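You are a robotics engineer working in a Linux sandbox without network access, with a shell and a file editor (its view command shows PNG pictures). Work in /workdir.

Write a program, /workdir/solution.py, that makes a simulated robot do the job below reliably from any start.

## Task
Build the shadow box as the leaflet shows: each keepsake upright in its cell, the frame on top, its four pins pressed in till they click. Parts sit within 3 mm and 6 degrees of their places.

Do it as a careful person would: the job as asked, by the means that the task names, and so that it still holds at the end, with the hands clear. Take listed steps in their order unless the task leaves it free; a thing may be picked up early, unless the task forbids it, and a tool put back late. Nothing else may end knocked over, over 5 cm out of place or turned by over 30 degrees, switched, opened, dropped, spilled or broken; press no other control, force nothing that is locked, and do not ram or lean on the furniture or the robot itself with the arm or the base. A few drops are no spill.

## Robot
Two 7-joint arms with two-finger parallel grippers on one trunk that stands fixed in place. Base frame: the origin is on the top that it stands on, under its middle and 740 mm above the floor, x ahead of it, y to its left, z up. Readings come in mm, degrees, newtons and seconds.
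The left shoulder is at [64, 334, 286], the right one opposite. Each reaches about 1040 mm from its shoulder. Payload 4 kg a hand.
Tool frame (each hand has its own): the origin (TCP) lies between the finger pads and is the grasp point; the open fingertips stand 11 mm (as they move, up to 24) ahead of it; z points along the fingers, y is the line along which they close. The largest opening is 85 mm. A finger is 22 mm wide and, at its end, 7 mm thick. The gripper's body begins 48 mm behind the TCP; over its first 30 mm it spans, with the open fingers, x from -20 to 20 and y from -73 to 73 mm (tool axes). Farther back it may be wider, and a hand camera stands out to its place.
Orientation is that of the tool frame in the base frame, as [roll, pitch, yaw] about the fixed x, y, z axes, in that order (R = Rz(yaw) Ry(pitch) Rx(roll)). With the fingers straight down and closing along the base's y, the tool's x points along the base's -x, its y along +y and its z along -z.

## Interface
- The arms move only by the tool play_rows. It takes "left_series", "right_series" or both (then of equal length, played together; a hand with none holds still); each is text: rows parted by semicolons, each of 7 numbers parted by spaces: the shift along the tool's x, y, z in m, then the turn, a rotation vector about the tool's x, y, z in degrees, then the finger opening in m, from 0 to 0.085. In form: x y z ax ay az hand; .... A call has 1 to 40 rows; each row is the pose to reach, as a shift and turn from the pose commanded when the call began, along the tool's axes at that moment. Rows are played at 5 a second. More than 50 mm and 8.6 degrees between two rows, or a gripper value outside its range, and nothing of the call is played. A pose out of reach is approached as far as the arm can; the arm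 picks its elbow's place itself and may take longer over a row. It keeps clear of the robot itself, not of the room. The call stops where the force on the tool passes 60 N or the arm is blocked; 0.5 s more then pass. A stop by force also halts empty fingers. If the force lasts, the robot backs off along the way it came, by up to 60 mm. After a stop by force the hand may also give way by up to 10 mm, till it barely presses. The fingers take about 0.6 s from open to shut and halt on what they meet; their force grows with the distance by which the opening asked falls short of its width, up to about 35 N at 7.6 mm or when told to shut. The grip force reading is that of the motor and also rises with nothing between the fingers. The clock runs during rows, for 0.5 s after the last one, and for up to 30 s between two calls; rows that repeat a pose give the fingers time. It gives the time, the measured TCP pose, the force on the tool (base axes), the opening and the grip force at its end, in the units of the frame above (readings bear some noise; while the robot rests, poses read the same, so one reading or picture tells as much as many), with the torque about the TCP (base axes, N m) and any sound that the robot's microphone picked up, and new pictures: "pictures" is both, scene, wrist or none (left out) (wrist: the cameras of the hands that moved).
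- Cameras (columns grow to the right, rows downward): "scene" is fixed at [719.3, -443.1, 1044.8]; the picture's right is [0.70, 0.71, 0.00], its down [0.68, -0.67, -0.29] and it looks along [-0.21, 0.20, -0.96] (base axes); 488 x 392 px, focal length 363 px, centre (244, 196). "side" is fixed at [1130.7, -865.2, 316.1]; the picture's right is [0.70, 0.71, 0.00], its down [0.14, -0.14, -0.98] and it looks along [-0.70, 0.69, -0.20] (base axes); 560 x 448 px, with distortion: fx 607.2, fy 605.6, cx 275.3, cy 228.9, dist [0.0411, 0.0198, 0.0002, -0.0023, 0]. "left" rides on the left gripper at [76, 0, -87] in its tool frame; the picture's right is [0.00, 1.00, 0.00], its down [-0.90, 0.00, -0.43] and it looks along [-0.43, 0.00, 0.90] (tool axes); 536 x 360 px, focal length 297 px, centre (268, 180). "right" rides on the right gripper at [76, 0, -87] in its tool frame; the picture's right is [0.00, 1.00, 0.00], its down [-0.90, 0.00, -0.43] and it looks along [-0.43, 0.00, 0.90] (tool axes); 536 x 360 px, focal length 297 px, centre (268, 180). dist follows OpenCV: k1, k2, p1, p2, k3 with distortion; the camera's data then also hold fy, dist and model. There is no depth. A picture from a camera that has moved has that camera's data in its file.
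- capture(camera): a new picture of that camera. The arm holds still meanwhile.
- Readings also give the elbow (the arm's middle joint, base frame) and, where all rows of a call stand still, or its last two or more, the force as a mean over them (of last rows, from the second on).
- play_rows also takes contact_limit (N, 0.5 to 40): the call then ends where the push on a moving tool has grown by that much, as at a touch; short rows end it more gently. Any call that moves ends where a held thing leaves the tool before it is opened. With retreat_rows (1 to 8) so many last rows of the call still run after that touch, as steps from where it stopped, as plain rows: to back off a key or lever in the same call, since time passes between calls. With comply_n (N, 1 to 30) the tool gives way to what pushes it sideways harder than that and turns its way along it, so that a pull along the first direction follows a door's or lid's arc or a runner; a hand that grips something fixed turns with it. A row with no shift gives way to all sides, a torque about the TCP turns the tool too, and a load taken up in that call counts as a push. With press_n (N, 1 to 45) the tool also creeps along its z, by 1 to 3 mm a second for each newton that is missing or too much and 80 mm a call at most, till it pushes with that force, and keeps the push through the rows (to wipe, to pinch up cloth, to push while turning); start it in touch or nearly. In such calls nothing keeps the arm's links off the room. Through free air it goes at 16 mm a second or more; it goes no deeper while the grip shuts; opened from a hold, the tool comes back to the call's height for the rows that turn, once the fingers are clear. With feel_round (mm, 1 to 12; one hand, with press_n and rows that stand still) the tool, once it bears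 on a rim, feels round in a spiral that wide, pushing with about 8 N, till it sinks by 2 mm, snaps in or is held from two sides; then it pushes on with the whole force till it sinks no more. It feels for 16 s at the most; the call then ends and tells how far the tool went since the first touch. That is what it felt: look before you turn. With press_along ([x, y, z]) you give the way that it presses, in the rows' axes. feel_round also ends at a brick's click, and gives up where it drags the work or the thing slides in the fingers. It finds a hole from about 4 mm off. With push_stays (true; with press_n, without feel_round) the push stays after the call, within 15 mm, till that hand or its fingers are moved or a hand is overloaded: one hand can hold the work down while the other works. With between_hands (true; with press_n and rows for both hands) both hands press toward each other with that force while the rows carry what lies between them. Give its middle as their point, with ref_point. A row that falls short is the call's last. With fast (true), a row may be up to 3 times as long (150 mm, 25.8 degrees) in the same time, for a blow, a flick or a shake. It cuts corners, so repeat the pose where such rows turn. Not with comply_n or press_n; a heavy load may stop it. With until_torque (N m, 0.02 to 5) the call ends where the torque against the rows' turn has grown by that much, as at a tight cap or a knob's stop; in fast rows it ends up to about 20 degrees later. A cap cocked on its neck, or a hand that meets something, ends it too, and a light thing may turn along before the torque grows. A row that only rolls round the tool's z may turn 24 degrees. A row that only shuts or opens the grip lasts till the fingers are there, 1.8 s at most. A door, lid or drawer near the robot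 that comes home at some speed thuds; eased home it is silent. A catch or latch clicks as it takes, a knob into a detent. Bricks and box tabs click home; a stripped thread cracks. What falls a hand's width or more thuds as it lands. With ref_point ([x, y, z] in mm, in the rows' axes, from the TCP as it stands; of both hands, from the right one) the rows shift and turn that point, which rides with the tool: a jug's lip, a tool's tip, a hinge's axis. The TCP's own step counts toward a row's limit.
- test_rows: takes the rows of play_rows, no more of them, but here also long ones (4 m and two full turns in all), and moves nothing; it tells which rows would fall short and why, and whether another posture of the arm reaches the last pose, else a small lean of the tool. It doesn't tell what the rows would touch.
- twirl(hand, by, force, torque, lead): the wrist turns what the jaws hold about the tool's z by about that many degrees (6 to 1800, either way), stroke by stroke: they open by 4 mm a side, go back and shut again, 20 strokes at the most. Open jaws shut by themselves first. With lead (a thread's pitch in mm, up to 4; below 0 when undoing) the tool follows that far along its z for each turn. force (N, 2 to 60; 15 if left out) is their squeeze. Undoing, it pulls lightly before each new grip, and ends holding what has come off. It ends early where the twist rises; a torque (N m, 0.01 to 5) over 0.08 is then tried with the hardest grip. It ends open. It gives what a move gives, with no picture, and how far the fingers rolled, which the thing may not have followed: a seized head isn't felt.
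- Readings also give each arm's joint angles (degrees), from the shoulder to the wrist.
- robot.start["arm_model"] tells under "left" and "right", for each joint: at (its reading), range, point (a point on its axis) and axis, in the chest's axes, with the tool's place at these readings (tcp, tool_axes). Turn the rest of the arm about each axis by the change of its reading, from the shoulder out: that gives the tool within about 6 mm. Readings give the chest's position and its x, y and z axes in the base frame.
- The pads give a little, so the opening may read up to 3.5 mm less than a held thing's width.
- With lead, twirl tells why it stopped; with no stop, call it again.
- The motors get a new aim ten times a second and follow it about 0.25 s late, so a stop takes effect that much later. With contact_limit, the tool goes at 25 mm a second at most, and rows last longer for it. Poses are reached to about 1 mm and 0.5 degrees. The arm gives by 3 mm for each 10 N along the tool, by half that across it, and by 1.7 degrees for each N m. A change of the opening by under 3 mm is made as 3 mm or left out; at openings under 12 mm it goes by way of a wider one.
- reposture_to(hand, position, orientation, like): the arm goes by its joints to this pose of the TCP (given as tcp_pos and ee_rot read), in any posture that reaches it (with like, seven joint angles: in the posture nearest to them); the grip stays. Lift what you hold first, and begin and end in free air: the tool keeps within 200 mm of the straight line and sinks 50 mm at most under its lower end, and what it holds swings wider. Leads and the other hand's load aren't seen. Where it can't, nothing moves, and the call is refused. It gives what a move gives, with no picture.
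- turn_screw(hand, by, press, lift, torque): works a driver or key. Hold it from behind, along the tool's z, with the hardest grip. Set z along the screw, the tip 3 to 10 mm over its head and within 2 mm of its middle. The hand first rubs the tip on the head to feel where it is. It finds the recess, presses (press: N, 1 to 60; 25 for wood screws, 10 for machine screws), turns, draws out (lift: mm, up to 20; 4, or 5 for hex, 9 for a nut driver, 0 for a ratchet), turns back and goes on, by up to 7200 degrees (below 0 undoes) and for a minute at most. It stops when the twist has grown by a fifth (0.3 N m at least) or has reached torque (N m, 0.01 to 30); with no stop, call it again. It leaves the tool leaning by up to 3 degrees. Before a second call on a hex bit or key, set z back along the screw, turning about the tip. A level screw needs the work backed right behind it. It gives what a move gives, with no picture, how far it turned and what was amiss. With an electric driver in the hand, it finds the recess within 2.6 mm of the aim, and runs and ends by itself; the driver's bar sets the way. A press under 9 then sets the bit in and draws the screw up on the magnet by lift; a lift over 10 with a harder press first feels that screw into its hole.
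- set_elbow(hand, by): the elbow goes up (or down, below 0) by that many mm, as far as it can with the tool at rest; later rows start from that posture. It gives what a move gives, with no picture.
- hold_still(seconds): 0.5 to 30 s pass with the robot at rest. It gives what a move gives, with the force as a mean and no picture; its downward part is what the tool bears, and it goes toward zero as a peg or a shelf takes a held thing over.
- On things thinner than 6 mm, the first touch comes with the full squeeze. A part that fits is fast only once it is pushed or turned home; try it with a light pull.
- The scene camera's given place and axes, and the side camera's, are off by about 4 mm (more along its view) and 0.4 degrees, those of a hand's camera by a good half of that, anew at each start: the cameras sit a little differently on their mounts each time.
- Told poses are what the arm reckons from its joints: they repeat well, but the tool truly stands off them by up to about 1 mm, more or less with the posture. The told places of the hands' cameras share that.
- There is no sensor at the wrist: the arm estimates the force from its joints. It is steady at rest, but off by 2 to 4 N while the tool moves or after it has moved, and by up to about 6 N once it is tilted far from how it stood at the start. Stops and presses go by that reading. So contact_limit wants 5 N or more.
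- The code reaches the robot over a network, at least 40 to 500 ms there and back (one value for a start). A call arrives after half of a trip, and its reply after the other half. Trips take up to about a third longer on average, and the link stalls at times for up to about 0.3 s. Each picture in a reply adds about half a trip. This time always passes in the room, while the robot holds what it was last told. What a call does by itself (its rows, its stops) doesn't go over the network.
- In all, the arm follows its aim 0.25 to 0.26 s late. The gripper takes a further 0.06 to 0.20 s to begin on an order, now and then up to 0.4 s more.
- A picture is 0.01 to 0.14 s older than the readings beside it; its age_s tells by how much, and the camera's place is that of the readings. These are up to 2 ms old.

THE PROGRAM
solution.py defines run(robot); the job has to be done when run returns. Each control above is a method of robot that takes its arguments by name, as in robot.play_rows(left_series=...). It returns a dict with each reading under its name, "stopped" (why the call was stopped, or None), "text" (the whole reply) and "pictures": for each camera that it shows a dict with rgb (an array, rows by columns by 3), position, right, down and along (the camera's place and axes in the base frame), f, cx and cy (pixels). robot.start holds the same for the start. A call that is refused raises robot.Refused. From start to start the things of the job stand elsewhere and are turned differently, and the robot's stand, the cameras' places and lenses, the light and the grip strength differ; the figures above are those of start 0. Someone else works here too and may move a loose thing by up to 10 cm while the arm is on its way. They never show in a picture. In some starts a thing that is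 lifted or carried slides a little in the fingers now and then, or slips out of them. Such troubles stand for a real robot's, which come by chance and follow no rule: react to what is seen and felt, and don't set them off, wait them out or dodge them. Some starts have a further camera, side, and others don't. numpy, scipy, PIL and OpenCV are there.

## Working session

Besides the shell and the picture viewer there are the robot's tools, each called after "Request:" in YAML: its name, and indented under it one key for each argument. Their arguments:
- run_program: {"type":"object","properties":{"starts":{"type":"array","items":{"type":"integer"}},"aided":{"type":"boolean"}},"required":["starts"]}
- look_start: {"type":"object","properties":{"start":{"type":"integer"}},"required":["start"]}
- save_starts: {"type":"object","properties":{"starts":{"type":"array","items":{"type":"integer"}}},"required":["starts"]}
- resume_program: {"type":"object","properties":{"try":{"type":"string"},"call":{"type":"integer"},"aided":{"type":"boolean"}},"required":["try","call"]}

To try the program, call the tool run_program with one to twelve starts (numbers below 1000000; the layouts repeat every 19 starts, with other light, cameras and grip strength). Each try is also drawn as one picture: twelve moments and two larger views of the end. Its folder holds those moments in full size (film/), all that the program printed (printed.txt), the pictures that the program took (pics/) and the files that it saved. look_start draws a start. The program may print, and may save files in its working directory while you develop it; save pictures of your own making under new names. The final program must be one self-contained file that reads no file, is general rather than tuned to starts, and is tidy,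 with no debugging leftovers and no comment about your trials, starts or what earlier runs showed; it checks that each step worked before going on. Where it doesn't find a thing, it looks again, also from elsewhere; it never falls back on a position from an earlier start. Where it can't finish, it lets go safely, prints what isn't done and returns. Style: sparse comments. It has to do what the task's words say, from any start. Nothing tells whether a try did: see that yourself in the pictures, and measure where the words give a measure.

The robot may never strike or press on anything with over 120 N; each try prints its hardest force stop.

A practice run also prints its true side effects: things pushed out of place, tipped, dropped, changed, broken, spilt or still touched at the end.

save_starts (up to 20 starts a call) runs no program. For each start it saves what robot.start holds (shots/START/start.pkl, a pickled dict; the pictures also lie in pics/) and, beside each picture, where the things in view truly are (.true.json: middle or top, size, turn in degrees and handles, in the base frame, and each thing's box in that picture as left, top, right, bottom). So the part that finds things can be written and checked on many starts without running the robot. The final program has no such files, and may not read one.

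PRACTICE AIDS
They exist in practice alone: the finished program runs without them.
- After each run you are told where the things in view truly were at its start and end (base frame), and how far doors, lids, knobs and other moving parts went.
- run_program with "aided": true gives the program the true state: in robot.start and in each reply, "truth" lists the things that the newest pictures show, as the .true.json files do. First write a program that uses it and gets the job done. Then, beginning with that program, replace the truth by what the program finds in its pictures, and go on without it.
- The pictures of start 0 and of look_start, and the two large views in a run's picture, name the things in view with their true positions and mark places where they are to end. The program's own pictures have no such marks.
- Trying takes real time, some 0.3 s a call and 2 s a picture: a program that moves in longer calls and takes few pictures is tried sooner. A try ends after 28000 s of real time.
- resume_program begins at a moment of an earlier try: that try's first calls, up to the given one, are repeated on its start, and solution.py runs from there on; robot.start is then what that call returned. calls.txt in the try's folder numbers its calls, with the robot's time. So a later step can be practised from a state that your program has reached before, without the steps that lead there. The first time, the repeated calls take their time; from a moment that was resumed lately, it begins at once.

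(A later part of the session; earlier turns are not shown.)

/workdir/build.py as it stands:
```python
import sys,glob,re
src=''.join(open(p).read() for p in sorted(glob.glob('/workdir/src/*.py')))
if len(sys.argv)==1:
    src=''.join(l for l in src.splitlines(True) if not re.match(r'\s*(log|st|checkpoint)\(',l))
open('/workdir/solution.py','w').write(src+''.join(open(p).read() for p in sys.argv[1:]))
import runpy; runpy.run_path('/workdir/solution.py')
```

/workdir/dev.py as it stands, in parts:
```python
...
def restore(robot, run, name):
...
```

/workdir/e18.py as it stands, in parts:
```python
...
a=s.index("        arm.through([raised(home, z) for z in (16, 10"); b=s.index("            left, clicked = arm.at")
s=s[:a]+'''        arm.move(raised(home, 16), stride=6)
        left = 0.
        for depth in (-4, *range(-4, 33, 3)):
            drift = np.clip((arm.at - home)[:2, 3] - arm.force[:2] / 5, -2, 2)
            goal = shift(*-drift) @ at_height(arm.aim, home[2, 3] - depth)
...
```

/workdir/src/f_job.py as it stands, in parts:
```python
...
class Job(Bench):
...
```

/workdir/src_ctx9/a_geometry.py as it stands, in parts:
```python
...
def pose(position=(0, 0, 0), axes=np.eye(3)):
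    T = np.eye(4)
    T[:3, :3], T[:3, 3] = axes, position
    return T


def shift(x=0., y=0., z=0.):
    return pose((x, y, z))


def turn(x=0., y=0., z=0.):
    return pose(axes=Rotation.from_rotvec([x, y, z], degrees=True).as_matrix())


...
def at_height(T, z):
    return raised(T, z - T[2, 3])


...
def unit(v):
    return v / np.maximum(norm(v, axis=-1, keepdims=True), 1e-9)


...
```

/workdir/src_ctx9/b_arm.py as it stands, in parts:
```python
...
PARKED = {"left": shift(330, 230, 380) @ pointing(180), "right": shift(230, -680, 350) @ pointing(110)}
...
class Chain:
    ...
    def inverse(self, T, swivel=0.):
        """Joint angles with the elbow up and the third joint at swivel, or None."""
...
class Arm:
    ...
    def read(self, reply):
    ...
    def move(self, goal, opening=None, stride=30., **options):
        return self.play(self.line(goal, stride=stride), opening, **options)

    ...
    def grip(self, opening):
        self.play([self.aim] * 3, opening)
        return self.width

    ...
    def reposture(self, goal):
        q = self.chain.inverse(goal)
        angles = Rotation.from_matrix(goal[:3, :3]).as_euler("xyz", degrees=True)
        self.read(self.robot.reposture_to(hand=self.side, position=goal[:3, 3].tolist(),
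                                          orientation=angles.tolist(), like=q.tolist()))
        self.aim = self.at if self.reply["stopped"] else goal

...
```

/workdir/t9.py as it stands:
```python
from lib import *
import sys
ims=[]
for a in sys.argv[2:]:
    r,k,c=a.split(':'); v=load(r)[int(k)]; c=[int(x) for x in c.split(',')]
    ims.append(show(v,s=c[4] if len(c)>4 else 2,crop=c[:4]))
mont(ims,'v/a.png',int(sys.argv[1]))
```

View /workdir/runs/060_start71/film.png

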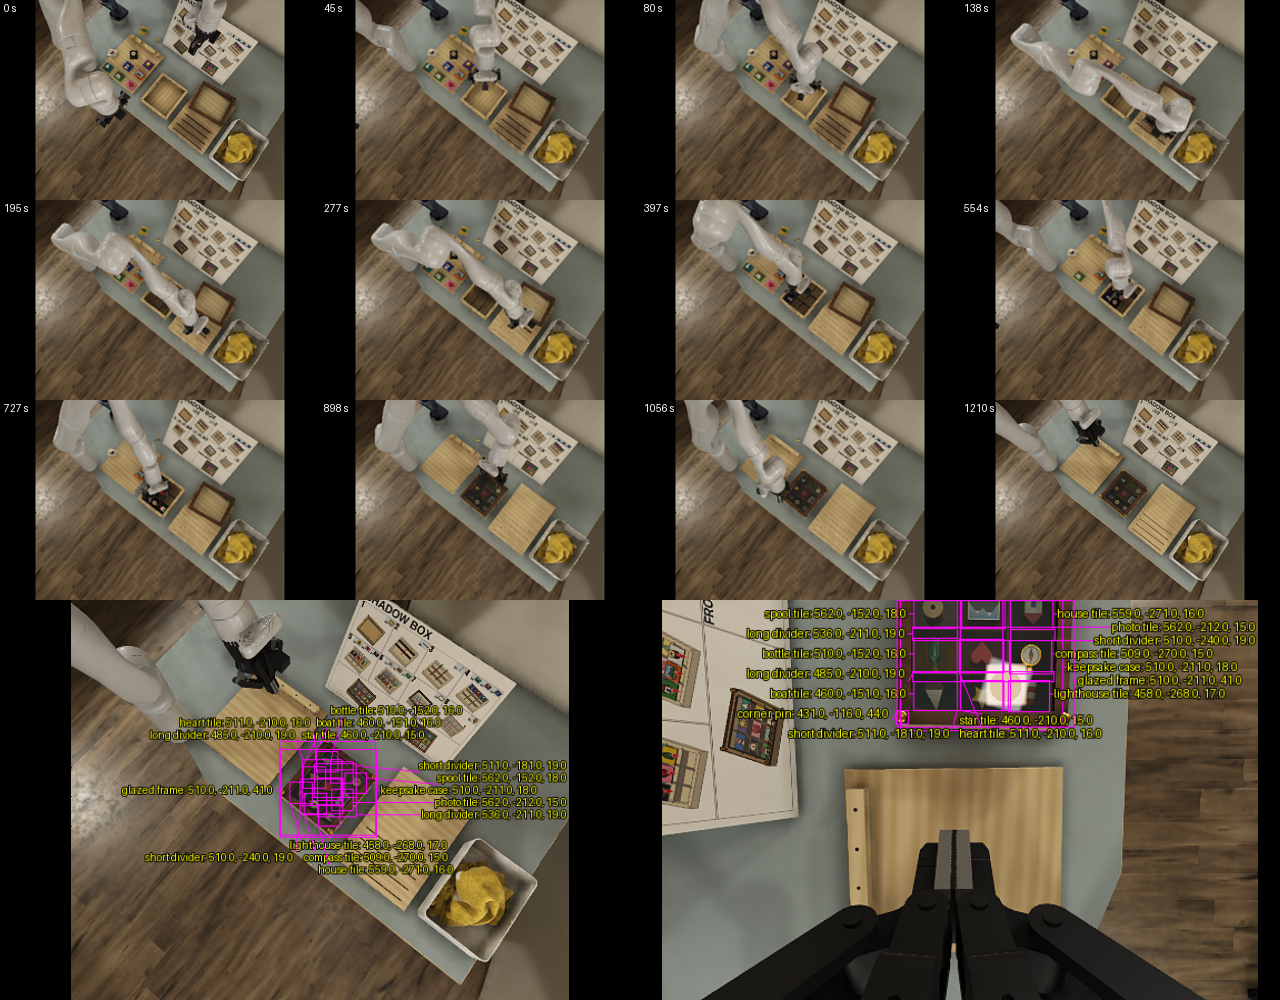

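```bash
cd /workdir && awk '/STEP a pin/{n++} n>=2 && n<=5' runs/060_start70/log.txt | grep -v "elbow" | cut -c1-200 | head -150
```

```text
STEP a pin 934.90
  plan left 6.50 1.50 13.00
    #91 look_at_pin/look_at l call 504
  close [('lying', 171.1, -82.2, 14.2, -104, 0.88)]
  plan left 6.69 1.50 13.00
    #92 take_pin l call 508
  two views [ 1.72  0.22  0.15 -0.43  1.61  0.  ] 0.88
   gripped at [171.  -82.3  34.2] err [-0.3  0.3  0.2  0.2 -0.1  0.1] F [ 0.1 -1.5 -1.8] w 12.90  
   laid at [ 304.  -215.8   34.5] err [ 0.1  0.1 -1.7  0.1 -0.1  0.1] F [-0.4 -0.6  2.8] w 12.90  
  plan right 0.78 0.00 13
    #93 look_at_pin/look_at r call 525
  close [('lying', 302.5, -216.7, 14.5, 180, 0.89)]
  test_rows right hand would fall short: row 12, 13, 14 (row 12: joint 6 at its end (1 is at the shoulder); short by 16.0 mm and 111.0 degrees; another posture of the arm reaches the last pose)
  test_rows right hand would fall short: row 13, 14 (row 13: joint 6 at its end (1 is at the shoulder); short by 17.0 mm and 120.0 degrees; another posture of the arm reaches the last pose)
  test_rows right hand would fall short: row 12, 13, 14 (row 12: joint 6 at its end (1 is at the shoulder); short by 16.0 mm and 111.0 degrees; another posture of the arm reaches the last pose)
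  plan right 1.54 0.00 13
    #94 take_pin r call 532
  two views [ 0.25  0.26 -0.03  0.47 -3.69  0.  ] 0.87
   gripped at [ 314.8 -217.3   34.8] err [ 0.3  0.4 -1.  -0.   0.  -0.1] F [-0.7 -1.7 -0.7] w 12.90  
    #95 insert_pin/hover r call 542
  in hand [-0.66 -0.21  0.22 -0.19  1.43 -0.  ] 1.00 48.00 12.90
  hole [ 0.17 -0.41] 1.00 10.00
   peck -0.3 at [ 594.  -138.4   79. ] err [ 0.1  0.3  0.4 -0.3 -0.6  0.1] F [-1.7 -0.8  2. ] w 12.90 stopped in row 10 (right hand): the force on the tool changed by as mu 
   peck 0.3 at [ 594.7 -139.3   79.4] err [ 0.1  1.1  0.3  0.2 -0.4  0. ] F [-2.2 -2.3  1.1] w 12.90 stopped in row 7 (right hand): the force on the tool changed by as muc 
   peck 0.7 at [ 594.2 -137.7   79.4] err [-0.   0.5 -0.1  0.  -0.5 -0.2] F [-1.7 -2.1  1.8] w 12.90 stopped in row 8 (right hand): the force on the tool changed by as muc 
   peck 0.6 at [ 594.6 -141.8   79.5] err [ 0.1  1.   0.2 -0.1 -0.4 -0.2] F [-1.5 -1.4  0.9] w 12.90 stopped in row 9 (right hand): the force on the tool changed by as muc 
   peck 0.6 at [ 592.  -139.5   79.5] err [ 0.1  0.6  0.3 -0.1 -0.4 -0. ] F [-1.5 -2.   2. ] w 12.90 stopped in row 9 (right hand): the force on the tool changed by as muc 
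   peck 1.0 at [ 596.4 -140.    79.1] err [-0.   0.6 -0.1 -0.1 -0.7 -0.2] F [-0.6 -1.5  3.2] w 12.90 stopped in row 10 (right hand): the force on the tool changed by as mu 
   peck 0.6 at [ 594.8 -135.    79.5] err [ 0.1  1.   0.4 -0.2 -0.3  0. ] F [-1.6 -2.   2.2] w 12.90 stopped in row 9 (right hand): the force on the tool changed by as muc 
   peck 1.2 at [ 594.3 -143.6   78.9] err [ 0.1  0.8  0.6 -0.1 -0.6  0.1] F [-1.4 -0.7  1.8] w 12.90 stopped in row 10 (right hand): the force on the tool changed by as mu 
    #96 insert_pin/hover r call 568
  in hand [-0.22  0.06  0.07  0.07 -0.45 -0.  ] 1.00 51.00 12.90
  hole [0.89 0.15] 1.00 12.00
   peck -1.4 at [ 595.  -137.8   79.9] err [ 0.3  0.5  1.2 -0.2 -0.5 -0. ] F [-1.2 -3.   3.1] w 12.90 stopped in row 8 (right hand): the force on the tool changed by as muc 
   peck 0.5 at [ 595.  -139.7   80.1] err [ 0.2  0.5  0.8 -0.1 -0.3  0.1] F [-1.3 -2.9 -0.6] w 12.90 stopped in row 8 (right hand): the force on the tool changed by as muc 
   peck 0.4 at [ 595.3 -137.9   80.4] err [ 0.1  0.8  0.6 -0.1 -0.2  0.1] F [-1.8 -1.6  2.6] w 12.90 stopped in row 8 (right hand): the force on the tool changed by as muc 
   peck 1.0 at [ 595.1 -142.    79.8] err [ 0.2  0.7  0.9 -0.3 -0.4  0.2] F [-2.  -2.1  4.5] w 12.90 stopped in row 9 (right hand): the force on the tool changed by as muc 
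   peck 0.7 at [ 592.8 -140.2   80.1] err [ 0.1  0.5  0.4 -0.2 -0.3 -0. ] F [-2.3 -1.9  1.7] w 12.90 stopped in row 9 (right hand): the force on the tool changed by as muc 
   peck 0.9 at [ 596.8 -140.7   79.9] err [ 0.   0.2  0.1 -0.2 -0.4  0. ] F [-0.7 -0.6  2.6] w 12.90 stopped in row 9 (right hand): the force on the tool changed by as muc 
   peck 0.8 at [ 595.3 -136.1   80. ] err [ 0.   0.7  0.2 -0.3 -0.5  0.1] F [-2.7 -1.   3.8] w 12.90 stopped in row 9 (right hand): the force on the tool changed by as muc 
   peck 0.6 at [ 594.9 -145.5   80.2] err [-0.1  0.6 -0.4  0.  -0.4  0. ] F [-1.  -0.5  1.2] w 12.90 stopped in row 8 (right hand): the force on the tool changed by as muc 
    #97 insert_pin/hover r call 594
  in hand [-0.04 -0.   -0.04  0.01 -0.07  0.  ] 1.00 51.00 12.90
  hole [ 0.44 -0.12] 1.00 10.00
   peck -1.7 at [ 595.5 -139.    80.2] err [ 0.   0.6  0.2 -0.2 -0.4  0.2] F [-2.1 -2.1  3.9] w 12.90 stopped in row 8 (right hand): the force on the tool changed by as muc 
   peck 0.8 at [ 595.6 -140.8   80.1] err [ 0.   0.7  0.1 -0.3 -0.4  0.2] F [-0.5 -1.9  3.4] w 12.90 stopped in row 9 (right hand): the force on the tool changed by as muc 
   peck 0.4 at [ 595.  -138.5   80.4] err [ 0.   0.   0.2  0.  -0.3 -0.1] F [-2.1 -1.3  1.2] w 12.90 stopped in row 8 (right hand): the force on the tool changed by as muc 
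   peck 1.1 at [ 595.6 -143.1   79.7] err [-0.   0.8 -0.  -0.1 -0.6  0.1] F [-2.2 -0.6  3.4] w 12.90 stopped in row 9 (right hand): the force on the tool changed by as muc 
   peck 0.5 at [ 593.  -140.4   80.3] err [ 0.1  0.3  0.4 -0.3 -0.3  0.1] F [-1.2 -2.3  5.6] w 12.90 stopped in row 10 (right hand): the force on the tool changed by as mu 
   peck 0.7 at [ 597.5 -140.6   80.1] err [ 0.1  0.4  0.3  0.1 -0.4  0. ] F [-1.6 -2.   4.1] w 12.90 stopped in row 9 (right hand): the force on the tool changed by as muc 
   peck 0.6 at [ 595.3 -136.2   80.2] err [ 0.1  0.3  0.3  0.1 -0.4  0.1] F [-2.3 -2.3  2.9] w 12.90 stopped in row 9 (right hand): the force on the tool changed by as muc 
   peck 0.5 at [ 595.  -144.8   80.3] err [ 0.1  0.2  0.5  0.1 -0.3  0. ] F [-1.7 -1.1  3.9] w 12.90 stopped in row 9 (right hand): the force on the tool changed by as muc 
SETBACK a pin it does not go into its hole 
   recover at [ 595.  -145.4   85. ] err [-0.3  0.3 -0.1  0.1 -0.1 -0. ] F [-2.3 -2.1 -3.1] w 12.90  
STEP a pin 1146.20
    #98 pin_views/scan r call 627
board [ 247.6 -176.5    7.8    0.3    0. ] 0.96 144.00
pins [('lying', 303.0, -217.0, 14.0, -178, 0.72), ('lying', 108.0, -148.0, 6.0, 82, 0.66), ('lying', 458.0, 67.0, 7.0, -174, 0.49)]
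  plan right 3.82 0.00 13
    #99 look_at_pin/look_at r call 631
  close [('lying', 302.5, -215.9, 14.4, -179, 0.93)]
  test_rows right hand would fall short: row 12, 13, 14 (row 12: joint 6 at its end (1 is at the shoulder); short by 17.0 mm and 110.0 degrees; another posture of the arm reaches the last pose)
  test_rows right hand would fall short: row 12, 13, 14 (row 12: joint 6 at its end (1 is at the shoulder); short by 17.0 mm and 110.0 degrees; another posture of the arm reaches the last pose)
  test_rows right hand would fall short: row 12, 13, 14 (row 12: joint 6 at its end (1 is at the shoulder); short by 16.0 mm and 111.0 degrees; another posture of the arm reaches the last pose)
  plan right 5.82 0.00 13
    #100 take_pin r call 637
  two views [ 0.3   0.21 -0.07  0.   -4.48  0.  ] 0.90
   gripped at [ 314.2 -216.    34.7] err [-0.2  0.  -0.8  0.2  0.2  0.2] F [-0.2 -2.2  0. ] w 12.90  
    #101 insert_pin/hover r call 646
  in hand [-0.67 -0.61  0.21 -0.65  1.71 -0.  ] 0.98 46.00 12.90
  hole [-0.65  0.25] 1.00 10.00
   peck 4.5 at [ 604.7 -135.8   73.7] err [ 1.5 -0.1 -0.3  0.1  0.2 -0.1] F [-2.6 -1.8  2.5] w 12.90  
   peck -4.5 at [ 603.6 -133.    78.9] err [ 0.1  0.2  0.3  0.   0.2 -0.2] F [-1.7 -3.2 -0.2] w 12.90 stopped in row 6 (right hand): the force on the tool changed by as muc 
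   peck 5.8 at [ 604.1 -135.1   73.8] err [ 0.1 -0.3 -0.3  0.   0.2 -0.2] F [-1.3 -2.8  0.7] w 12.90  
   in 8.5 at [ 604.3 -135.3   71.1] err [ 4.2 -0.2 -1.6  0.2  0.5 -0.4] F [-3.8 -3.   7.4] w 12.90  
    #102 press_pin/hover r call 661
  case moved [-0.78 -0.17  0.02 -0.46] 1.00 38.00 [0.18 0.25 0.08]
   pressed 7.0 at [ 594.7 -118.6   91. ] err [ 0.8  0.4 -3.  -0.2  0.1  0.1] F [-0.5 -0.7  6.3] w 0.00  
   pressed 6.2 at [ 593.6 -119.9   90.2] err [-0.4  0.6 -2.2  0.1  0.1 -0.2] F [-1.6 -3.   2.5] w 0.00  
   pressed 5.2 at [ 594.3 -119.2   89.2] err [-0.3  1.  -4.2  0.   0.2 -0.2] F [-1.4 -2.3  6.2] w 0.00  
   pressed 5.1 at [ 594.6 -118.8   89.1] err [ 0.3  1.4 -7.1 -0.1  0.3 -0.2] F [-2.6 -2.9 10.7] w 0.00  
   pressed 4.6 at [ 594.1 -119.1   88.6] err [ 0.5  1.8 -9.6 -0.2  0.4 -0.2] F [-1.6 -3.6 14.3] w 0.00  
   pressed 4.1 at [ 594.1 -119.1   88.1] err [  0.8   1.9 -12.1  -0.3   0.5  -0.2] F [-2.2 -3.8 18.3] w 0.00  
   pressed -0.7 at [ 593.1 -119.9   83.3] err [ -0.1   1.6 -10.3  -0.2   0.4  -0.2] F [-2.  -2.9 15.9] w 0.00  ['heard: snap']
    cp 2 call 670
STEP a pin 1227.40
  plan left 8.75 3.75 31.00
    #103 look_at_pin/look_at l call 677
  close [('lying', 106.6, -145.5, 6.2, 81, 0.77)]
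  test_rows left hand would fall short: row 11, 12 (row 11: joint 7 at its end (1 is at the shoulder); short by 4.0 mm and 16.0 degrees; another posture of the arm reaches the last pose)
  plan left 8.75 3.75 31.00
    #104 take_pin l call 682
  two views [-0.74 -0.   -0.18 -0.14  1.44  0.  ] 0.80
   gripped at [ 103.9 -141.2   23.7] err [-0.3 -0.1 -0.8  0.   0.2 -0.2] F [ 0.2 -1.5  1.6] w 30.90  
   laid at [ 306.1 -225.6   32. ] err [ 0.1 -0.   0.8 -0.1  0.1 -0.2] F [-0.9 -0.3 -1.2] w 30.90  
  plan right 0.30 0.00 13
    #105 look_at_pin/look_at r call 701
  close [('lying', 307.1, -223.6, 14.4, -121, 0.89)]
  test_rows right hand would fall short: row 13, 14, 15 (row 13: joint 6, 7 at its end (1 is at the shoulder); short by 16.0 mm and 73.0 degrees; another posture of the arm reaches the last pose)
  test_rows right hand would fall short: row 12, 13, 14 (row 12: joint 6, 7 at its end (1 is at the shoulder); short by 15.0 mm and 61.0 degrees; another posture of the arm reaches the last pose)
  plan right 0.55 0.00 13
    #106 take_pin r call 708
  two views [ 0.57  0.39 -0.1   2.44 -3.51  0.  ] 0.91
   gripped at [ 313.5 -213.8   34.7] err [-0.1  0.4 -0.5 -0.1 -0.   0.2] F [-1.1 -1.5  0.6] w 12.90  
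    #107 insert_pin/hover r call 717
  in hand [-1.53 -0.42  0.42 -0.61  2.26  0.  ] 0.87 39.35 12.90
  hole [0.39 0.89] 1.00 10.00
   peck 5.1 at [ 588.9 -300.1   73.6] err [ 1.  -0.2  0.4  0.2  0.1 -0. ] F [-2.5 -1.8  2.7] w 12.90  
   in 7.9 at [ 588.7 -300.1   70.8] err [ 5.  -0.4 -0.8  0.3  0.5 -0.2] F [-4.  -2.6 10.6] w 12.90  
    #108 press_pin/hover r call 727
  case moved [-0.32 -1.01 -0.19 -0.02] 1.00 37.00 [0.13 0.29 0.08]
   pressed 7.0 at [ 589.7 -281.4   90.8] err [ 0.9 -0.2 -3.   0.3  0.3  0. ] F [-1.  -1.   6.5] w 0.00  
   pressed 6.4 at [ 587.8 -281.9   90.2] err [ 0.6  1.1 -2.4  0.1  0.3  0.1] F [-0.7 -2.9  2. ] w 0.00  
   pressed 5.7 at [ 589.1 -280.8   89.5] err [ 1.   0.5 -4.7  0.1  0.1  0.2] F [-2.1 -2.7  4.6] w 0.00  
   pressed 5.5 at [ 588.8 -280.6   89.3] err [ 1.3 -0.2 -7.5  0.2  0.2  0.1] F [-2.5 -2.5  9.5] w 0.00  
   pressed 4.8 at [ 588.6 -280.3   88.6] err [ 1.4 -1.1 -9.8  0.4  0.4  0.1] F [-2.1 -1.3 14. ] w 0.00  
   pressed 4.3 at [ 589.  -280.4   88.1] err [  1.9  -1.8 -12.3   0.4   0.4   0.1] F [-3.5 -1.3 18.2] w 0.00  
   pressed -0.8 at [ 588.4 -281.4   83. ] err [  2.5  -1.5 -10.2   0.4   0.4   0. ] F [-2.  -1.  16.4] w 0.00  ['heard: snap']
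    cp 1 call 736
STEP a pin 1359.30
  plan right 7.02 0.00 13
    #109 look_at_pin/look_at r call 741
  close []
    #110 pin_views/scan r call 745
board [ 247.5 -176.5    7.9    0.4    0. ] 0.96 141.00
pins []
    #111 pin_views/scan r call 748
pins [('lying', 246.0, -10.0, 6.0, -2, 0.52)]
  plan right 1.15 0.00 13
    #112 look_at_pin/look_at r call 751
  close [('lying', 245.8, -7.8, 6.4, -4, 0.8)]
  test_rows right hand would fall short: row 8, 9, 10, 11, 12, 14, 15, 16, 17 (row 8: the arm would meet the robot's body; short by 1.0 mm and 34.0 degrees; another posture of the arm reaches the last
  test_rows right hand would fall short: row 8, 9, 10, 11, 12, 13, 14, 15, 16, 17 (row 8: the arm would meet the robot's body; short by 1.0 mm and 34.0 degrees; another posture of the arm reaches the 
  test_rows right hand would fall short: row 8, 9, 10, 11, 12, 14 (row 8: the arm would meet the robot's body; short by 1.0 mm and 34.0 degrees; another posture of the arm reaches the last pose)
  test_rows right hand would fall short: row 8, 9, 10, 11, 12, 13, 15, 16, 17 (row 8: the arm would meet the robot's body; short by 1.0 mm and 34.0 degrees; another posture of the arm reaches the last
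  test_rows right hand would fall short: row 8, 9, 10, 11, 12, 14, 15, 16, 17 (row 8: the arm would meet the robot's body; short by 1.0 mm and 34.0 degrees; another posture of the arm reaches the last
  test_rows right hand would fall short: row 8, 9, 10, 11, 12, 13, 14, 15, 16, 17 (row 8: the arm would meet the robot's body; short by 1.0 mm and 34.0 degrees; another posture of the arm reaches the 
  test_rows right hand would fall short: row 8, 9, 10, 11, 12, 14 (row 8: the arm would meet the robot's body; short by 1.0 mm and 34.0 degrees; another posture of the arm reaches the last pose)
  test_rows right hand would fall short: row 8, 9, 10, 11, 12, 13, 15, 16, 17 (row 8: the arm would meet the robot's body; short by 1.0 mm and 34.0 degrees; another posture of the arm reaches the last
SETBACK a pin it is out of reach 
   recover at [202.5  12.9  36.7] err [-0.5  0.3 -0.  -0.3  0.  -0.1] F [-0.6 -2.2  0.5] w 84.70  
```

```bash
cd /workdir && awk '/STEP a pin/{n++} n>=6' runs/060_start70/log.txt | grep -v "elbow" | cut -c1-150 | grep -v "pressed\|test_rows" | head -50; rm -f v/a.png; python3 t9.py 2 060_start70:95:200,200,340,300,5 060_start70:97:200,200,340,300,5 060_start70:101:200,200,340,300,5 060_start70:107:200,200,340,300,5
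```

```text
STEP a pin 1390.40
    #113 pin_views/scan r call 764
board [ 247.6 -176.3    7.8    0.3    0. ] 0.99 145.00
pins []
    #114 pin_views/scan r call 767
pins [('lying', 246.0, -10.0, 6.0, -3, 0.6)]
  plan right 4.12 0.00 13
    #115 look_at_pin/look_at r call 770
  close [('lying', 246.2, -8.0, 6.4, -4, 0.79)]
SETBACK a pin it is out of reach 
   recover at [202.9  13.2  36.6] err [-0.6  0.1  0.  -0.2 -0.2  0.1] F [-1.2 -1.6  0. ] w 84.70  
STEP a pin 1409.70
    #116 pin_views/scan r call 783
board [ 247.4 -176.4    7.9    0.3    0. ] 0.99 145.00
pins []
    #117 pin_views/scan r call 786
pins [('lying', 246.0, -10.0, 6.0, -5, 0.5)]
  plan right 5.71 0.00 13.00
    #118 look_at_pin/look_at r call 789
  close [('lying', 246.1, -8.2, 6.4, -4, 0.79)]
  plan right 5.71 0.00 13.00
    #119 take_pin r call 794
  two views [-0.35 -0.    0.14  0.2   1.92  0.  ] 0.79
   gripped at [240.   -7.6  24.8] err [-0.5 -0.2 -0.3  0.2  0.1  0.1] F [-1.1 -3.2  1.3] w 12.90  
   laid at [ 308.7 -215.1   33.2] err [-0.1 -0.2 -0.2 -0.2  0.1 -0.1] F [-0.5 -2.   2.1] w 12.90  
  plan right 3.01 0.00 13
    #120 look_at_pin/look_at r call 813
  close [('lying', 303.4, -222.3, 14.2, -122, 0.87)]
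  plan right 3.01 0.00 13
    #121 take_pin r call 826
  two views [ 0.06  0.43 -0.04  2.04 -3.74  0.  ] 0.92
   gripped at [ 309.8 -211.8   34.5] err [ 0.4 -0.  -1.1 -0.1  0.1  0. ] F [-0.5 -2.3  4.2] w 12.90  
    #122 insert_pin/hover r call 835
  in hand [-1.22 -0.48  0.5   0.03  0.3  -0.  ] 0.90 47.00 12.90
  hole [0.44 1.43] 1.00 10.00
   peck 5.6 at [ 413.6 -291.9   72.6] err [ 0.4 -0.3 -0.1  0.1  0.3 -0.2] F [-3.7 -2.5  2.8] w 12.90  
   in 11.8 at [ 413.7 -291.6   66.4] err [ 1.2 -0.1 -0.1  0.2  0.1 -0. ] F [-3.6 -1.9  6.3] w 12.90  
    #123 press_pin/hover r call 847
  case moved [-0.14 -0.35  0.17  0.1 ] 1.00 38.00 [0.22 0.23 0.12]
    cp 0 call 854
```

View /workdir/v/a.png

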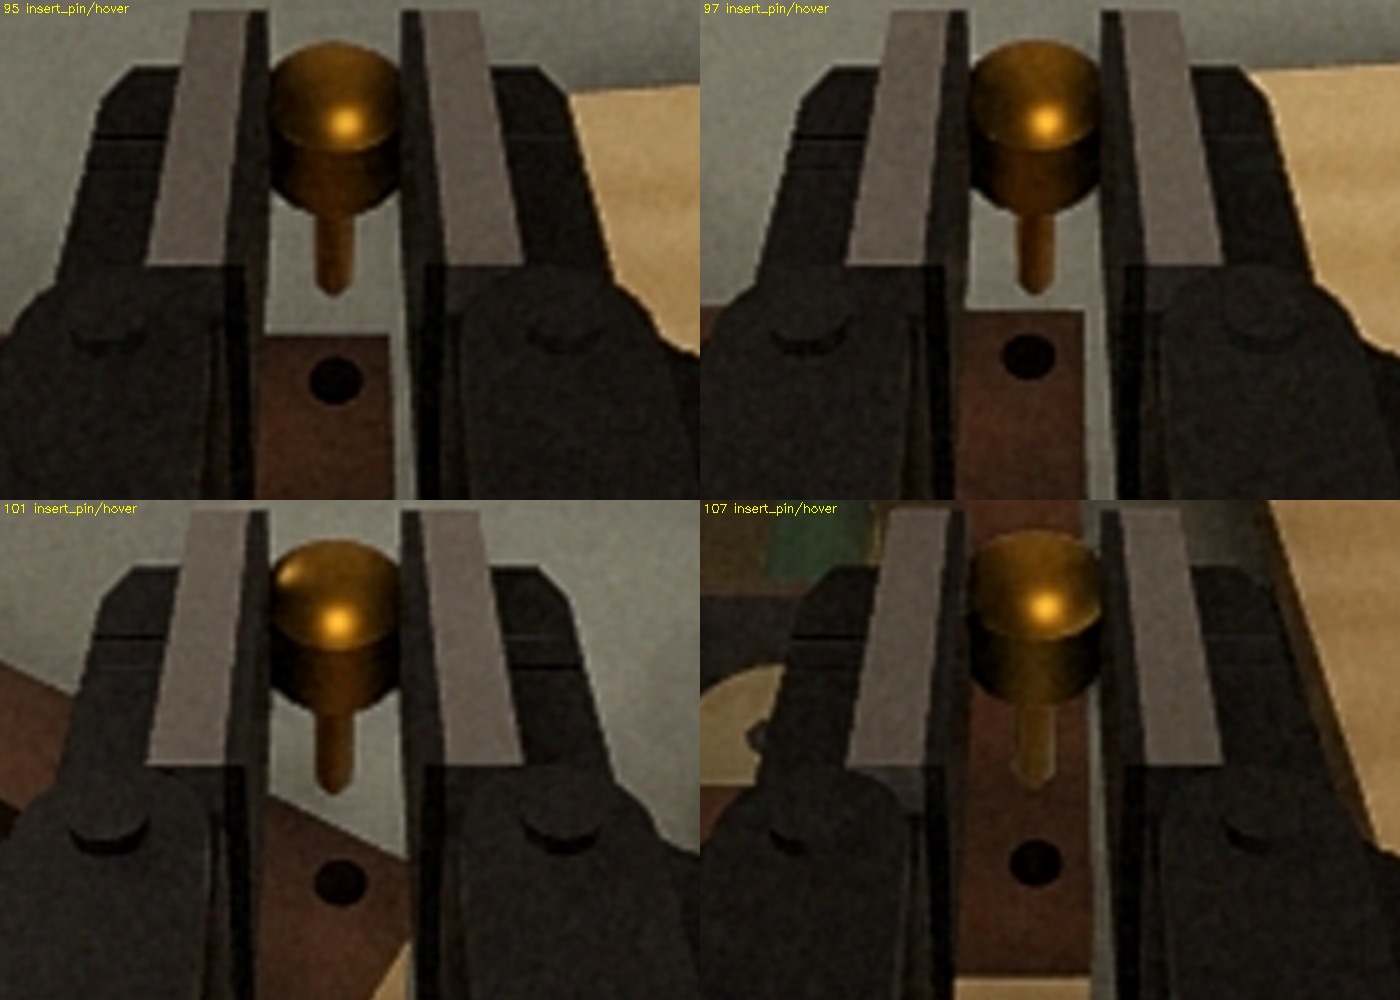

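```bash
cd /workdir && grep -E "^(54[0-9]|55[0-2]|64[5-9]|65[0-2]) " runs/060_start70/trace.txt | cut -c1-260; grep -E "^545 " runs/060_start70/calls.txt | cut -c1-300; ls runs/060_start70 runs/060_start70/film; sed -n 540,548p runs/060_start70/calls.txt | cut -c1-200
```

```text
540 1022.7 right at [ 593.5 -138.1  120.3] rot [179.8, -77.5, 88.5] q [-19.2  66.4 -12.4  85.2 -67.1  75.6 148.3] F [-0.4 -2.2  1.6] w 12.9 ['right hand out of reach, approached as far as the arm can: row 1']
541 1023.5 right at [ 593.4 -138.    92.9] rot [179.8, -77.7, 88.5] q [-19.2  69.8 -12.5  83.8 -66.9  74.9 150.2] F [-1.4 -2.1  0.1] w 12.9 []
543 1025.0 right at [ 593.9 -138.3   83.9] rot [178.9, -76.2, 89.4] q [-18.8  69.9 -12.1  83.8 -66.6  73.8 150.5] F [-1.6 -1.4  1.3] w 12.9 []
544 1027.6 right at [ 594.  -138.4   79. ] rot [179.0, -75.6, 89.1] q [-18.7  70.  -12.   83.9 -66.5  73.2 150.6] F [-1.7 -0.8  2. ] w 12.9 ["stopped in row 10 (right hand): the force on the tool changed by as much as was asked; the commanded pose now lies on 
545 1028.6 right at [ 593.7 -138.7   84.2] rot [179.0, -76.3, 89.6] q [-18.9  70.1 -12.2  83.2 -66.   74.2 150. ] F [-2.6 -1.6 -2.5] w 12.9 []
546 1029.5 right at [ 593.7 -138.6   84.1] rot [179.1, -76.3, 89.5] q [-18.9  70.1 -12.2  83.2 -66.1  74.2 150. ] F [-2.6 -1.5 -2.6] w 12.9 []
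547 1031.6 right at [ 594.7 -139.3   79.4] rot [179.3, -75.8, 89.3] q [-18.8  70.4 -12.1  83.  -65.9  73.8 150. ] F [-2.2 -2.3  1.1] w 12.9 ["stopped in row 7 (right hand): the force on the tool changed by as much as was asked; the commanded pose now lies on t
548 1032.6 right at [ 594.4 -139.4   84.6] rot [177.8, -76.1, 90.7] q [-19.   69.9 -12.3  83.3 -66.   73.9 150.2] F [-2.8 -1.4 -2.3] w 12.9 []
549 1033.4 right at [ 593.9 -137.6   85.3] rot [177.9, -76.1, 90.7] q [-18.9  69.8 -12.4  83.5 -66.1  73.8 150.3] F [-1.7 -2.9 -1.9] w 12.9 []
550 1035.7 right at [ 594.2 -137.7   79.4] rot [178.2, -75.7, 90.3] q [-18.8  70.3 -12.3  83.3 -66.   73.3 150.4] F [-1.7 -2.1  1.8] w 12.9 ["stopped in row 8 (right hand): the force on the tool changed by as much as was asked; the commanded pose now lies on t
551 1036.7 right at [ 594.2 -137.7   84.4] rot [178.1, -76.4, 90.4] q [-19.   70.1 -12.6  83.4 -66.1  73.8 150.3] F [-2.8 -1.6 -0.5] w 12.9 []
552 1037.8 right at [ 594.7 -141.8   85.6] rot [177.9, -76.4, 90.6] q [-19.4  70.  -12.5  83.2 -65.7  74.2 150.1] F [-2.9 -1.3 -0.1] w 12.9 []
645 1183.3 right at [ 604.7 -135.8   93.1] rot [-178.9, -78.0, 117.6] q [ -9.2  87.3 -13.5  32.5 -48.5 109.  126.2] F [-2.1 -0.8  0.7] w 12.9 []
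647 1184.8 right at [ 605.1 -135.1   84.1] rot [177.4, -76.5, 121.2] q [ -9.1  87.1 -13.1  33.2 -47.6 107.6 127.9] F [-2.  -2.6  1.5] w 12.9 []
648 1187.5 right at [ 604.7 -135.8   73.7] rot [177.8, -76.6, 120.9] q [ -9.   88.5 -13.1  32.  -47.5 107.8 128. ] F [-2.6 -1.8  2.5] w 12.9 []
649 1188.5 right at [ 605. -136.   78.] rot [177.4, -76.5, 121.2] q [ -9.1  87.8 -13.1  32.6 -47.5 107.6 128. ] F [-1.6 -1.3 -2. ] w 12.9 []
650 1189.4 right at [ 603.6 -132.9   80.6] rot [177.3, -76.5, 121.3] q [ -9.   87.2 -13.2  33.7 -47.4 107.1 128.3] F [-1.1 -3.1 -2.2] w 12.9 []
651 1191.1 right at [ 603.6 -133.    78.9] rot [177.4, -76.6, 121.2] q [ -9.   87.5 -13.3  33.5 -47.4 107.1 128.3] F [-1.7 -3.2 -0.2] w 12.9 ["stopped in row 6 (right hand): the force on the tool changed by as much as was asked; the commanded pose now lies on 
652 1192.2 right at [ 604.2 -133.9   83.2] rot [177.4, -76.5, 121.2] q [ -9.1  87.  -13.4  33.8 -47.4 107.2 128. ] F [-1.8 -1.8 -1.8] w 12.9 []
545 1028.6 s play_rows
runs/060_start70:
calls.txt
cp_0.pkl
cp_1.pkl
cp_10.pkl
cp_11.pkl
cp_12.pkl
cp_13.pkl
cp_14.pkl
cp_15.pkl
cp_16.pkl
cp_17.pkl
cp_18.pkl
cp_19.pkl
cp_2.pkl
cp_20.pkl
cp_21.pkl
cp_3.pkl
cp_4.pkl
cp_5.pkl
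cp_6.pkl
cp_7.pkl
cp_8.pkl
cp_9.pkl
film
film.png
log.txt
pics
printed.txt
solution.py
trace.txt
views.pkl

runs/060_start70/film:
00_0s.png
01_51s.png
02_90s.png
03_148s.png
04_241s.png
05_345s.png
06_538s.png
07_709s.png
08_875s.png
09_1078s.png
10_1262s.png
11_1524s.png
540 1022.7 s set_elbow
541 1023.5 s play_rows
542 1023.6 s capture
543 1025.0 s play_rows
544 1027.6 s play_rows
545 1028.6 s play_rows
546 1029.5 s play_rows
547 1031.6 s play_rows
548 1032.6 s play_rows
```

View /workdir/runs/060_start70/film/09_1078s.png

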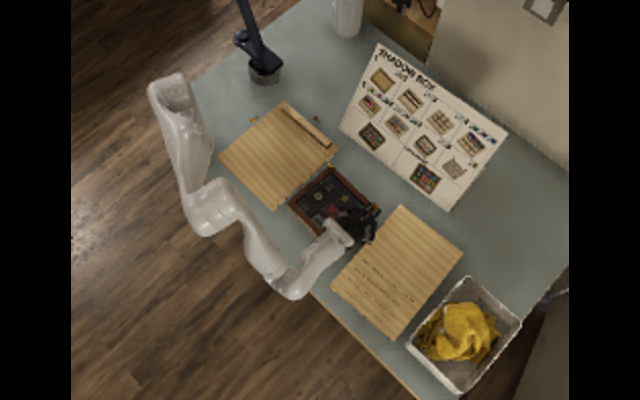

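```bash
cd /workdir && cat > exp.py <<'EOF'
def run(robot):
    job = restore(robot, '060_start70', 3)
    arm = job.right
    arm.read(robot.start); arm.aim = arm.at; arm.opening = 4.
    T = arm.aim
    def rep(n): print(n, 'at', arm.at[:3, 3], 'rot', arm.reply['right_ee_rot'], 'F', arm.force, 'M', arm.moment, (arm.reply['stopped'] or '')[:20])
    for x, y in ((0, 12), (14, 0), (14, 12), (45, 0), (0, 0)):
        arm.move(shift(x, y) @ T, stride=6)
        arm.move(shift(x, y, -16) @ T, stride=1.2, contact_limit=7); rep('%s %s' % (x, y))
        if (x, y) in ((0, 12), (0, 0)):
            for c in ('scene', 'side', 'right'):
                try: robot.capture(camera=c)
                except Exception as e: print(e)
        arm.move(shift(x, y) @ T, stride=6)
EOF
python3 build.py dev.py exp.py
```

```text
(no output)
```

Request:
resume_program:
  try: "060_start70"
  call: 543

```text
start 70: the program ran to its end; ended at 1051 s after 21 calls; force stops 0; side effects: sb pin0 is still touched; picture: runs/061_start70/film.png
truly, at the start (base frame, mm): keepsake case middle [497.0, -186.0, 18.0], turned -4.0 degrees; lighthouse tile middle [248.0, -205.0, 19.0], turned -3.0 degrees; star tile middle [333.0, -128.0, 17.0], turned 0.0 degrees; boat tile middle [155.0, -295.0, 18.0], turned 30.0 degrees; compass tile middle [105.0, -78.0, 14.0], turned 24.0 degrees; heart tile middle [333.0, -282.0, 18.0], turned 2.0 degrees; bottle tile middle [209.0, 47.0, 10.0], turned -91.0 degrees; house tile middle [248.0, -282.0, 18.0], turned 1.0 degrees; photo tile middle [333.0, -205.0, 17.0], turned -3.0 degrees; spool tile middle [163.0, -205.0, 20.0], turned 0.0 degrees; long divider middle [752.0, -331.0, 17.0], turned 3.0 degrees; short divider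 middle [749.0, -265.0, 17.0], turned 3.0 degrees; long divider middle [750.0, -298.0, 17.0], turned 3.0 degrees; short divider middle [747.0, -232.0, 17.0], turned 3.0 degrees; glazed frame middle [741.0, -121.0, 20.0], turned 3.0 degrees; corner pin middle [168.0, -84.0, 15.0], turned -102.0 degrees
truly, at the end (base frame, mm): keepsake case middle [498.0, -195.0, 18.0], turned -2.0 degrees; lighthouse tile middle [442.0, -142.0, 17.0], turned -3.0 degrees; star tile middle [500.0, -145.0, 15.0], turned -1.0 degrees; compass tile middle [440.0, -194.0, 15.0], turned -1.0 degrees; heart tile middle [497.0, -194.0, 16.0], turned -2.0 degrees; house tile middle [438.0, -245.0, 16.0], turned -2.0 degrees; photo tile middle [496.0, -246.0, 15.0], turned -2.0 degrees; long divider middle [497.0, -220.0, 19.0], turned -2.0 degrees; short divider middle [527.0, -196.0, 19.0], turned 88.0 degrees; long divider middle [499.0, -170.0, 19.0], turned -2.0 degrees; short divider middle [469.0, -194.0, 19.0], turned 88.0 degrees; glazed frame middle [499.0, -195.0, 41.0], turned -2.0 degrees; corner pin middle [594.0, -119.0, 68.0], turned -55.0 degrees; corner pin middle [107.0, -142.0, 7.0], turned 82.0 degrees; corner pin middle [250.0, -7.0, 7.0], turned -4.0 degrees; corner pin middle [408.0, -111.0, 44.0], turned 82.0 degrees
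0 12 at [ 593.9 -126.7   79.3] rot [179.8, -75.8, 88.6] F [-2.5 -1.3 -0.1] M [ 0.01 -0.11  0.04] stopped in row 8 (ri
14 0 at [ 607.9 -138.5   79.1] rot [179.0, -75.7, 89.1] F [-1.5 -1.2  2.5] M [-0.11 -0.12  0.15] stopped in row 8 (ri
14 12 at [ 608.2 -127.    78.9] rot [178.1, -75.6, 90.0] F [-2.2 -1.8  3.2] M [-0.18 -0.07 -0.03] stopped in row 8 (ri
45 0 at [ 639.1 -139.    68.2] rot [178.6, -76.2, 89.7] F [-1.4 -1.8  2.5] M [-0.26 -0.19  0.12] 
0 0 at [ 594.3 -139.4   79.3] rot [178.9, -75.7, 89.4] F [-0.5 -0.8  1.9] M [-0.25 -0.11  0.32] stopped in row 8 (ri
```

```bash
cd /workdir && ls runs/061_start70/pics; cat runs/061_start70/trace.txt | cut -c1-330 | head -8; python3 - <<'EOF'
import cv2,glob,numpy as np
fs=sorted(glob.glob('/workdir/runs/061_start70/pics/*.png'))
ims=[cv2.imread(f) for f in fs if 'side' in f or 'scene' in f][-2:]
ims=[cv2.resize(i,None,fx=900/i.shape[0],fy=900/i.shape[0],interpolation=cv2.INTER_CUBIC) for i in ims]
cv2.imwrite('/workdir/v/a.png',np.hstack(ims)[:, :2000])
EOF
```

```text
603_scene.json
603_scene.png
604_side.json
604_side.png
605_right.json
605_right.png
618_scene.json
618_scene.png
619_side.json
619_side.png
620_right.json
620_right.png
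496 1025.0 right at [ 593.9 -138.6   84. ] rot [178.9, -76.2, 89.4] q [-18.8  69.9 -12.1  83.8 -66.6  73.8 150.5] F [-1.6 -1.4  1.3] w 12.9 []
497 1026.2 right at [ 593.5 -126.4   83.7] rot [178.9, -76.2, 89.4] q [-18.   69.9 -12.7  84.3 -67.4  72.7 150.7] F [-2.3 -2.9 -0.4] w 12.9 []
498 1028.5 right at [ 593.9 -126.7   79.3] rot [179.8, -75.8, 88.6] q [-17.8  70.2 -12.5  84.  -67.1  72.5 150.4] F [-2.5 -1.3 -0.1] w 12.9 ["stopped in row 8 (right hand): the force on the tool changed by as much as was asked; the commanded pose now lies on the row's line, as far along as the tool got"]
499 1029.9 right at [ 593.8 -126.9   83.7] rot [178.2, -76.2, 90.2] q [-18.1  70.  -12.8  84.1 -67.1  72.7 150.7] F [-1.1 -0.9 -2.3] w 12.9 []
500 1031.3 right at [ 607.7 -139.4   84.1] rot [178.1, -76.2, 90.3] q [-18.5  70.9 -12.3  80.3 -65.9  74.6 148.2] F [-1.9 -0.6 -0.8] w 12.9 []
501 1033.7 right at [ 607.9 -138.5   79.1] rot [179.0, -75.7, 89.1] q [-18.4  71.  -12.3  80.6 -66.   73.8 148.3] F [-1.5 -1.2  2.5] w 12.9 ["stopped in row 8 (right hand): the force on the tool changed by as much as was asked; the commanded pose now lies on the row's line, as far along as the tool got"]
502 1034.5 right at [ 607.8 -138.8   83.6] rot [178.7, -75.9, 89.4] q [-18.5  70.7 -12.4  80.7 -65.9  74.1 148.1] F [-1.2 -2.4 -1. ] w 12.9 []
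503 1035.5 right at [ 608.1 -126.9   83.9] rot [178.7, -76.0, 89.5] q [-17.7  70.6 -13.   81.1 -66.6  73.  148.2] F [-2.  -2.7  0.7] w 12.9 []
```

View /workdir/v/a.png

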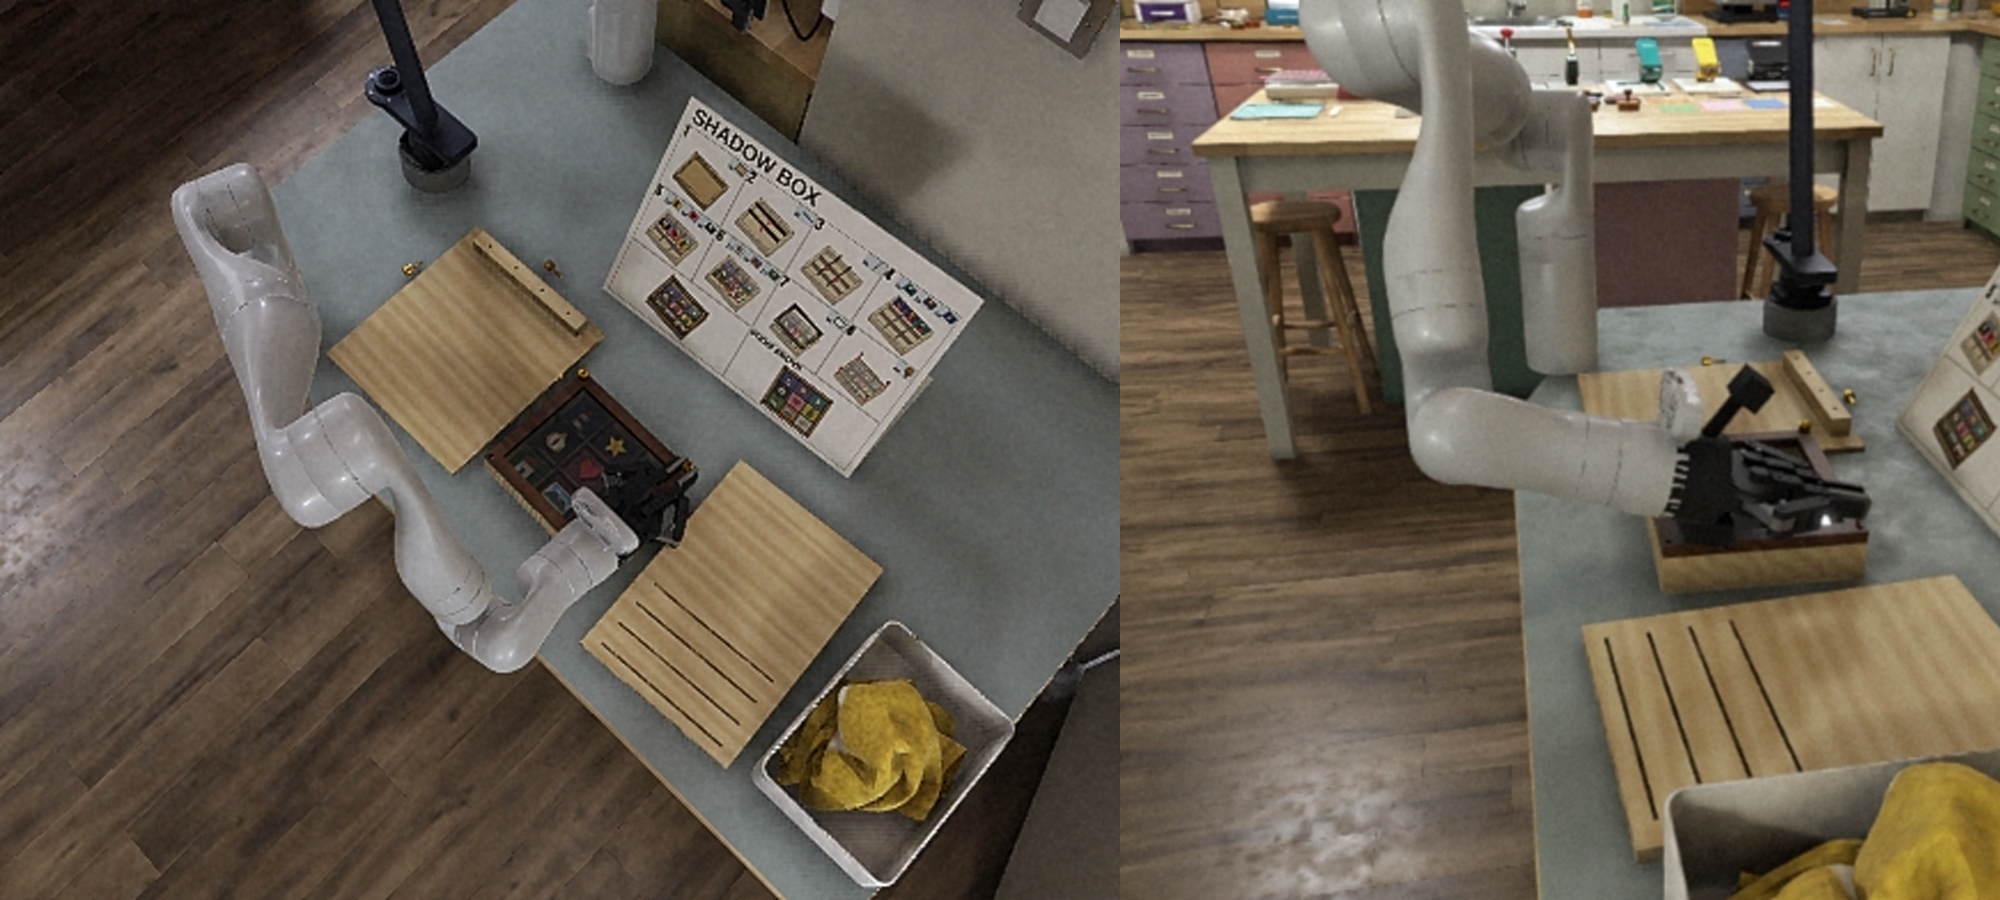

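```bash
cd /workdir && cat > exp.py <<'EOF'
def run(robot):
    job = Job(robot)
    arm = job.right
    job.left.move(at_height(job.left.aim, 380)); job.left.reposture(PARKED["left"])
    out = []
    for roll in (0, -90):
        z = unit(np.array([0.7, 0.71, 0])); x = np.array([0, 0, 1.])
        T = pose(np.array([850., -440, 300]), np.c_[x, np.cross(z, x), z]) @ turn(z=roll)
        print(arm.chain.inverse(T))
        try: arm.reposture(T)
        except Exception as e: print(e); continue
        arm.grip(13)
        p = robot.capture(camera='side')['pictures']['side']
        out.append((arm.at, p))
    pickle.dump(out, open('hand.pkl', 'wb'))
EOF
python3 build.py dev.py exp.py
```

```text
(no output)
```

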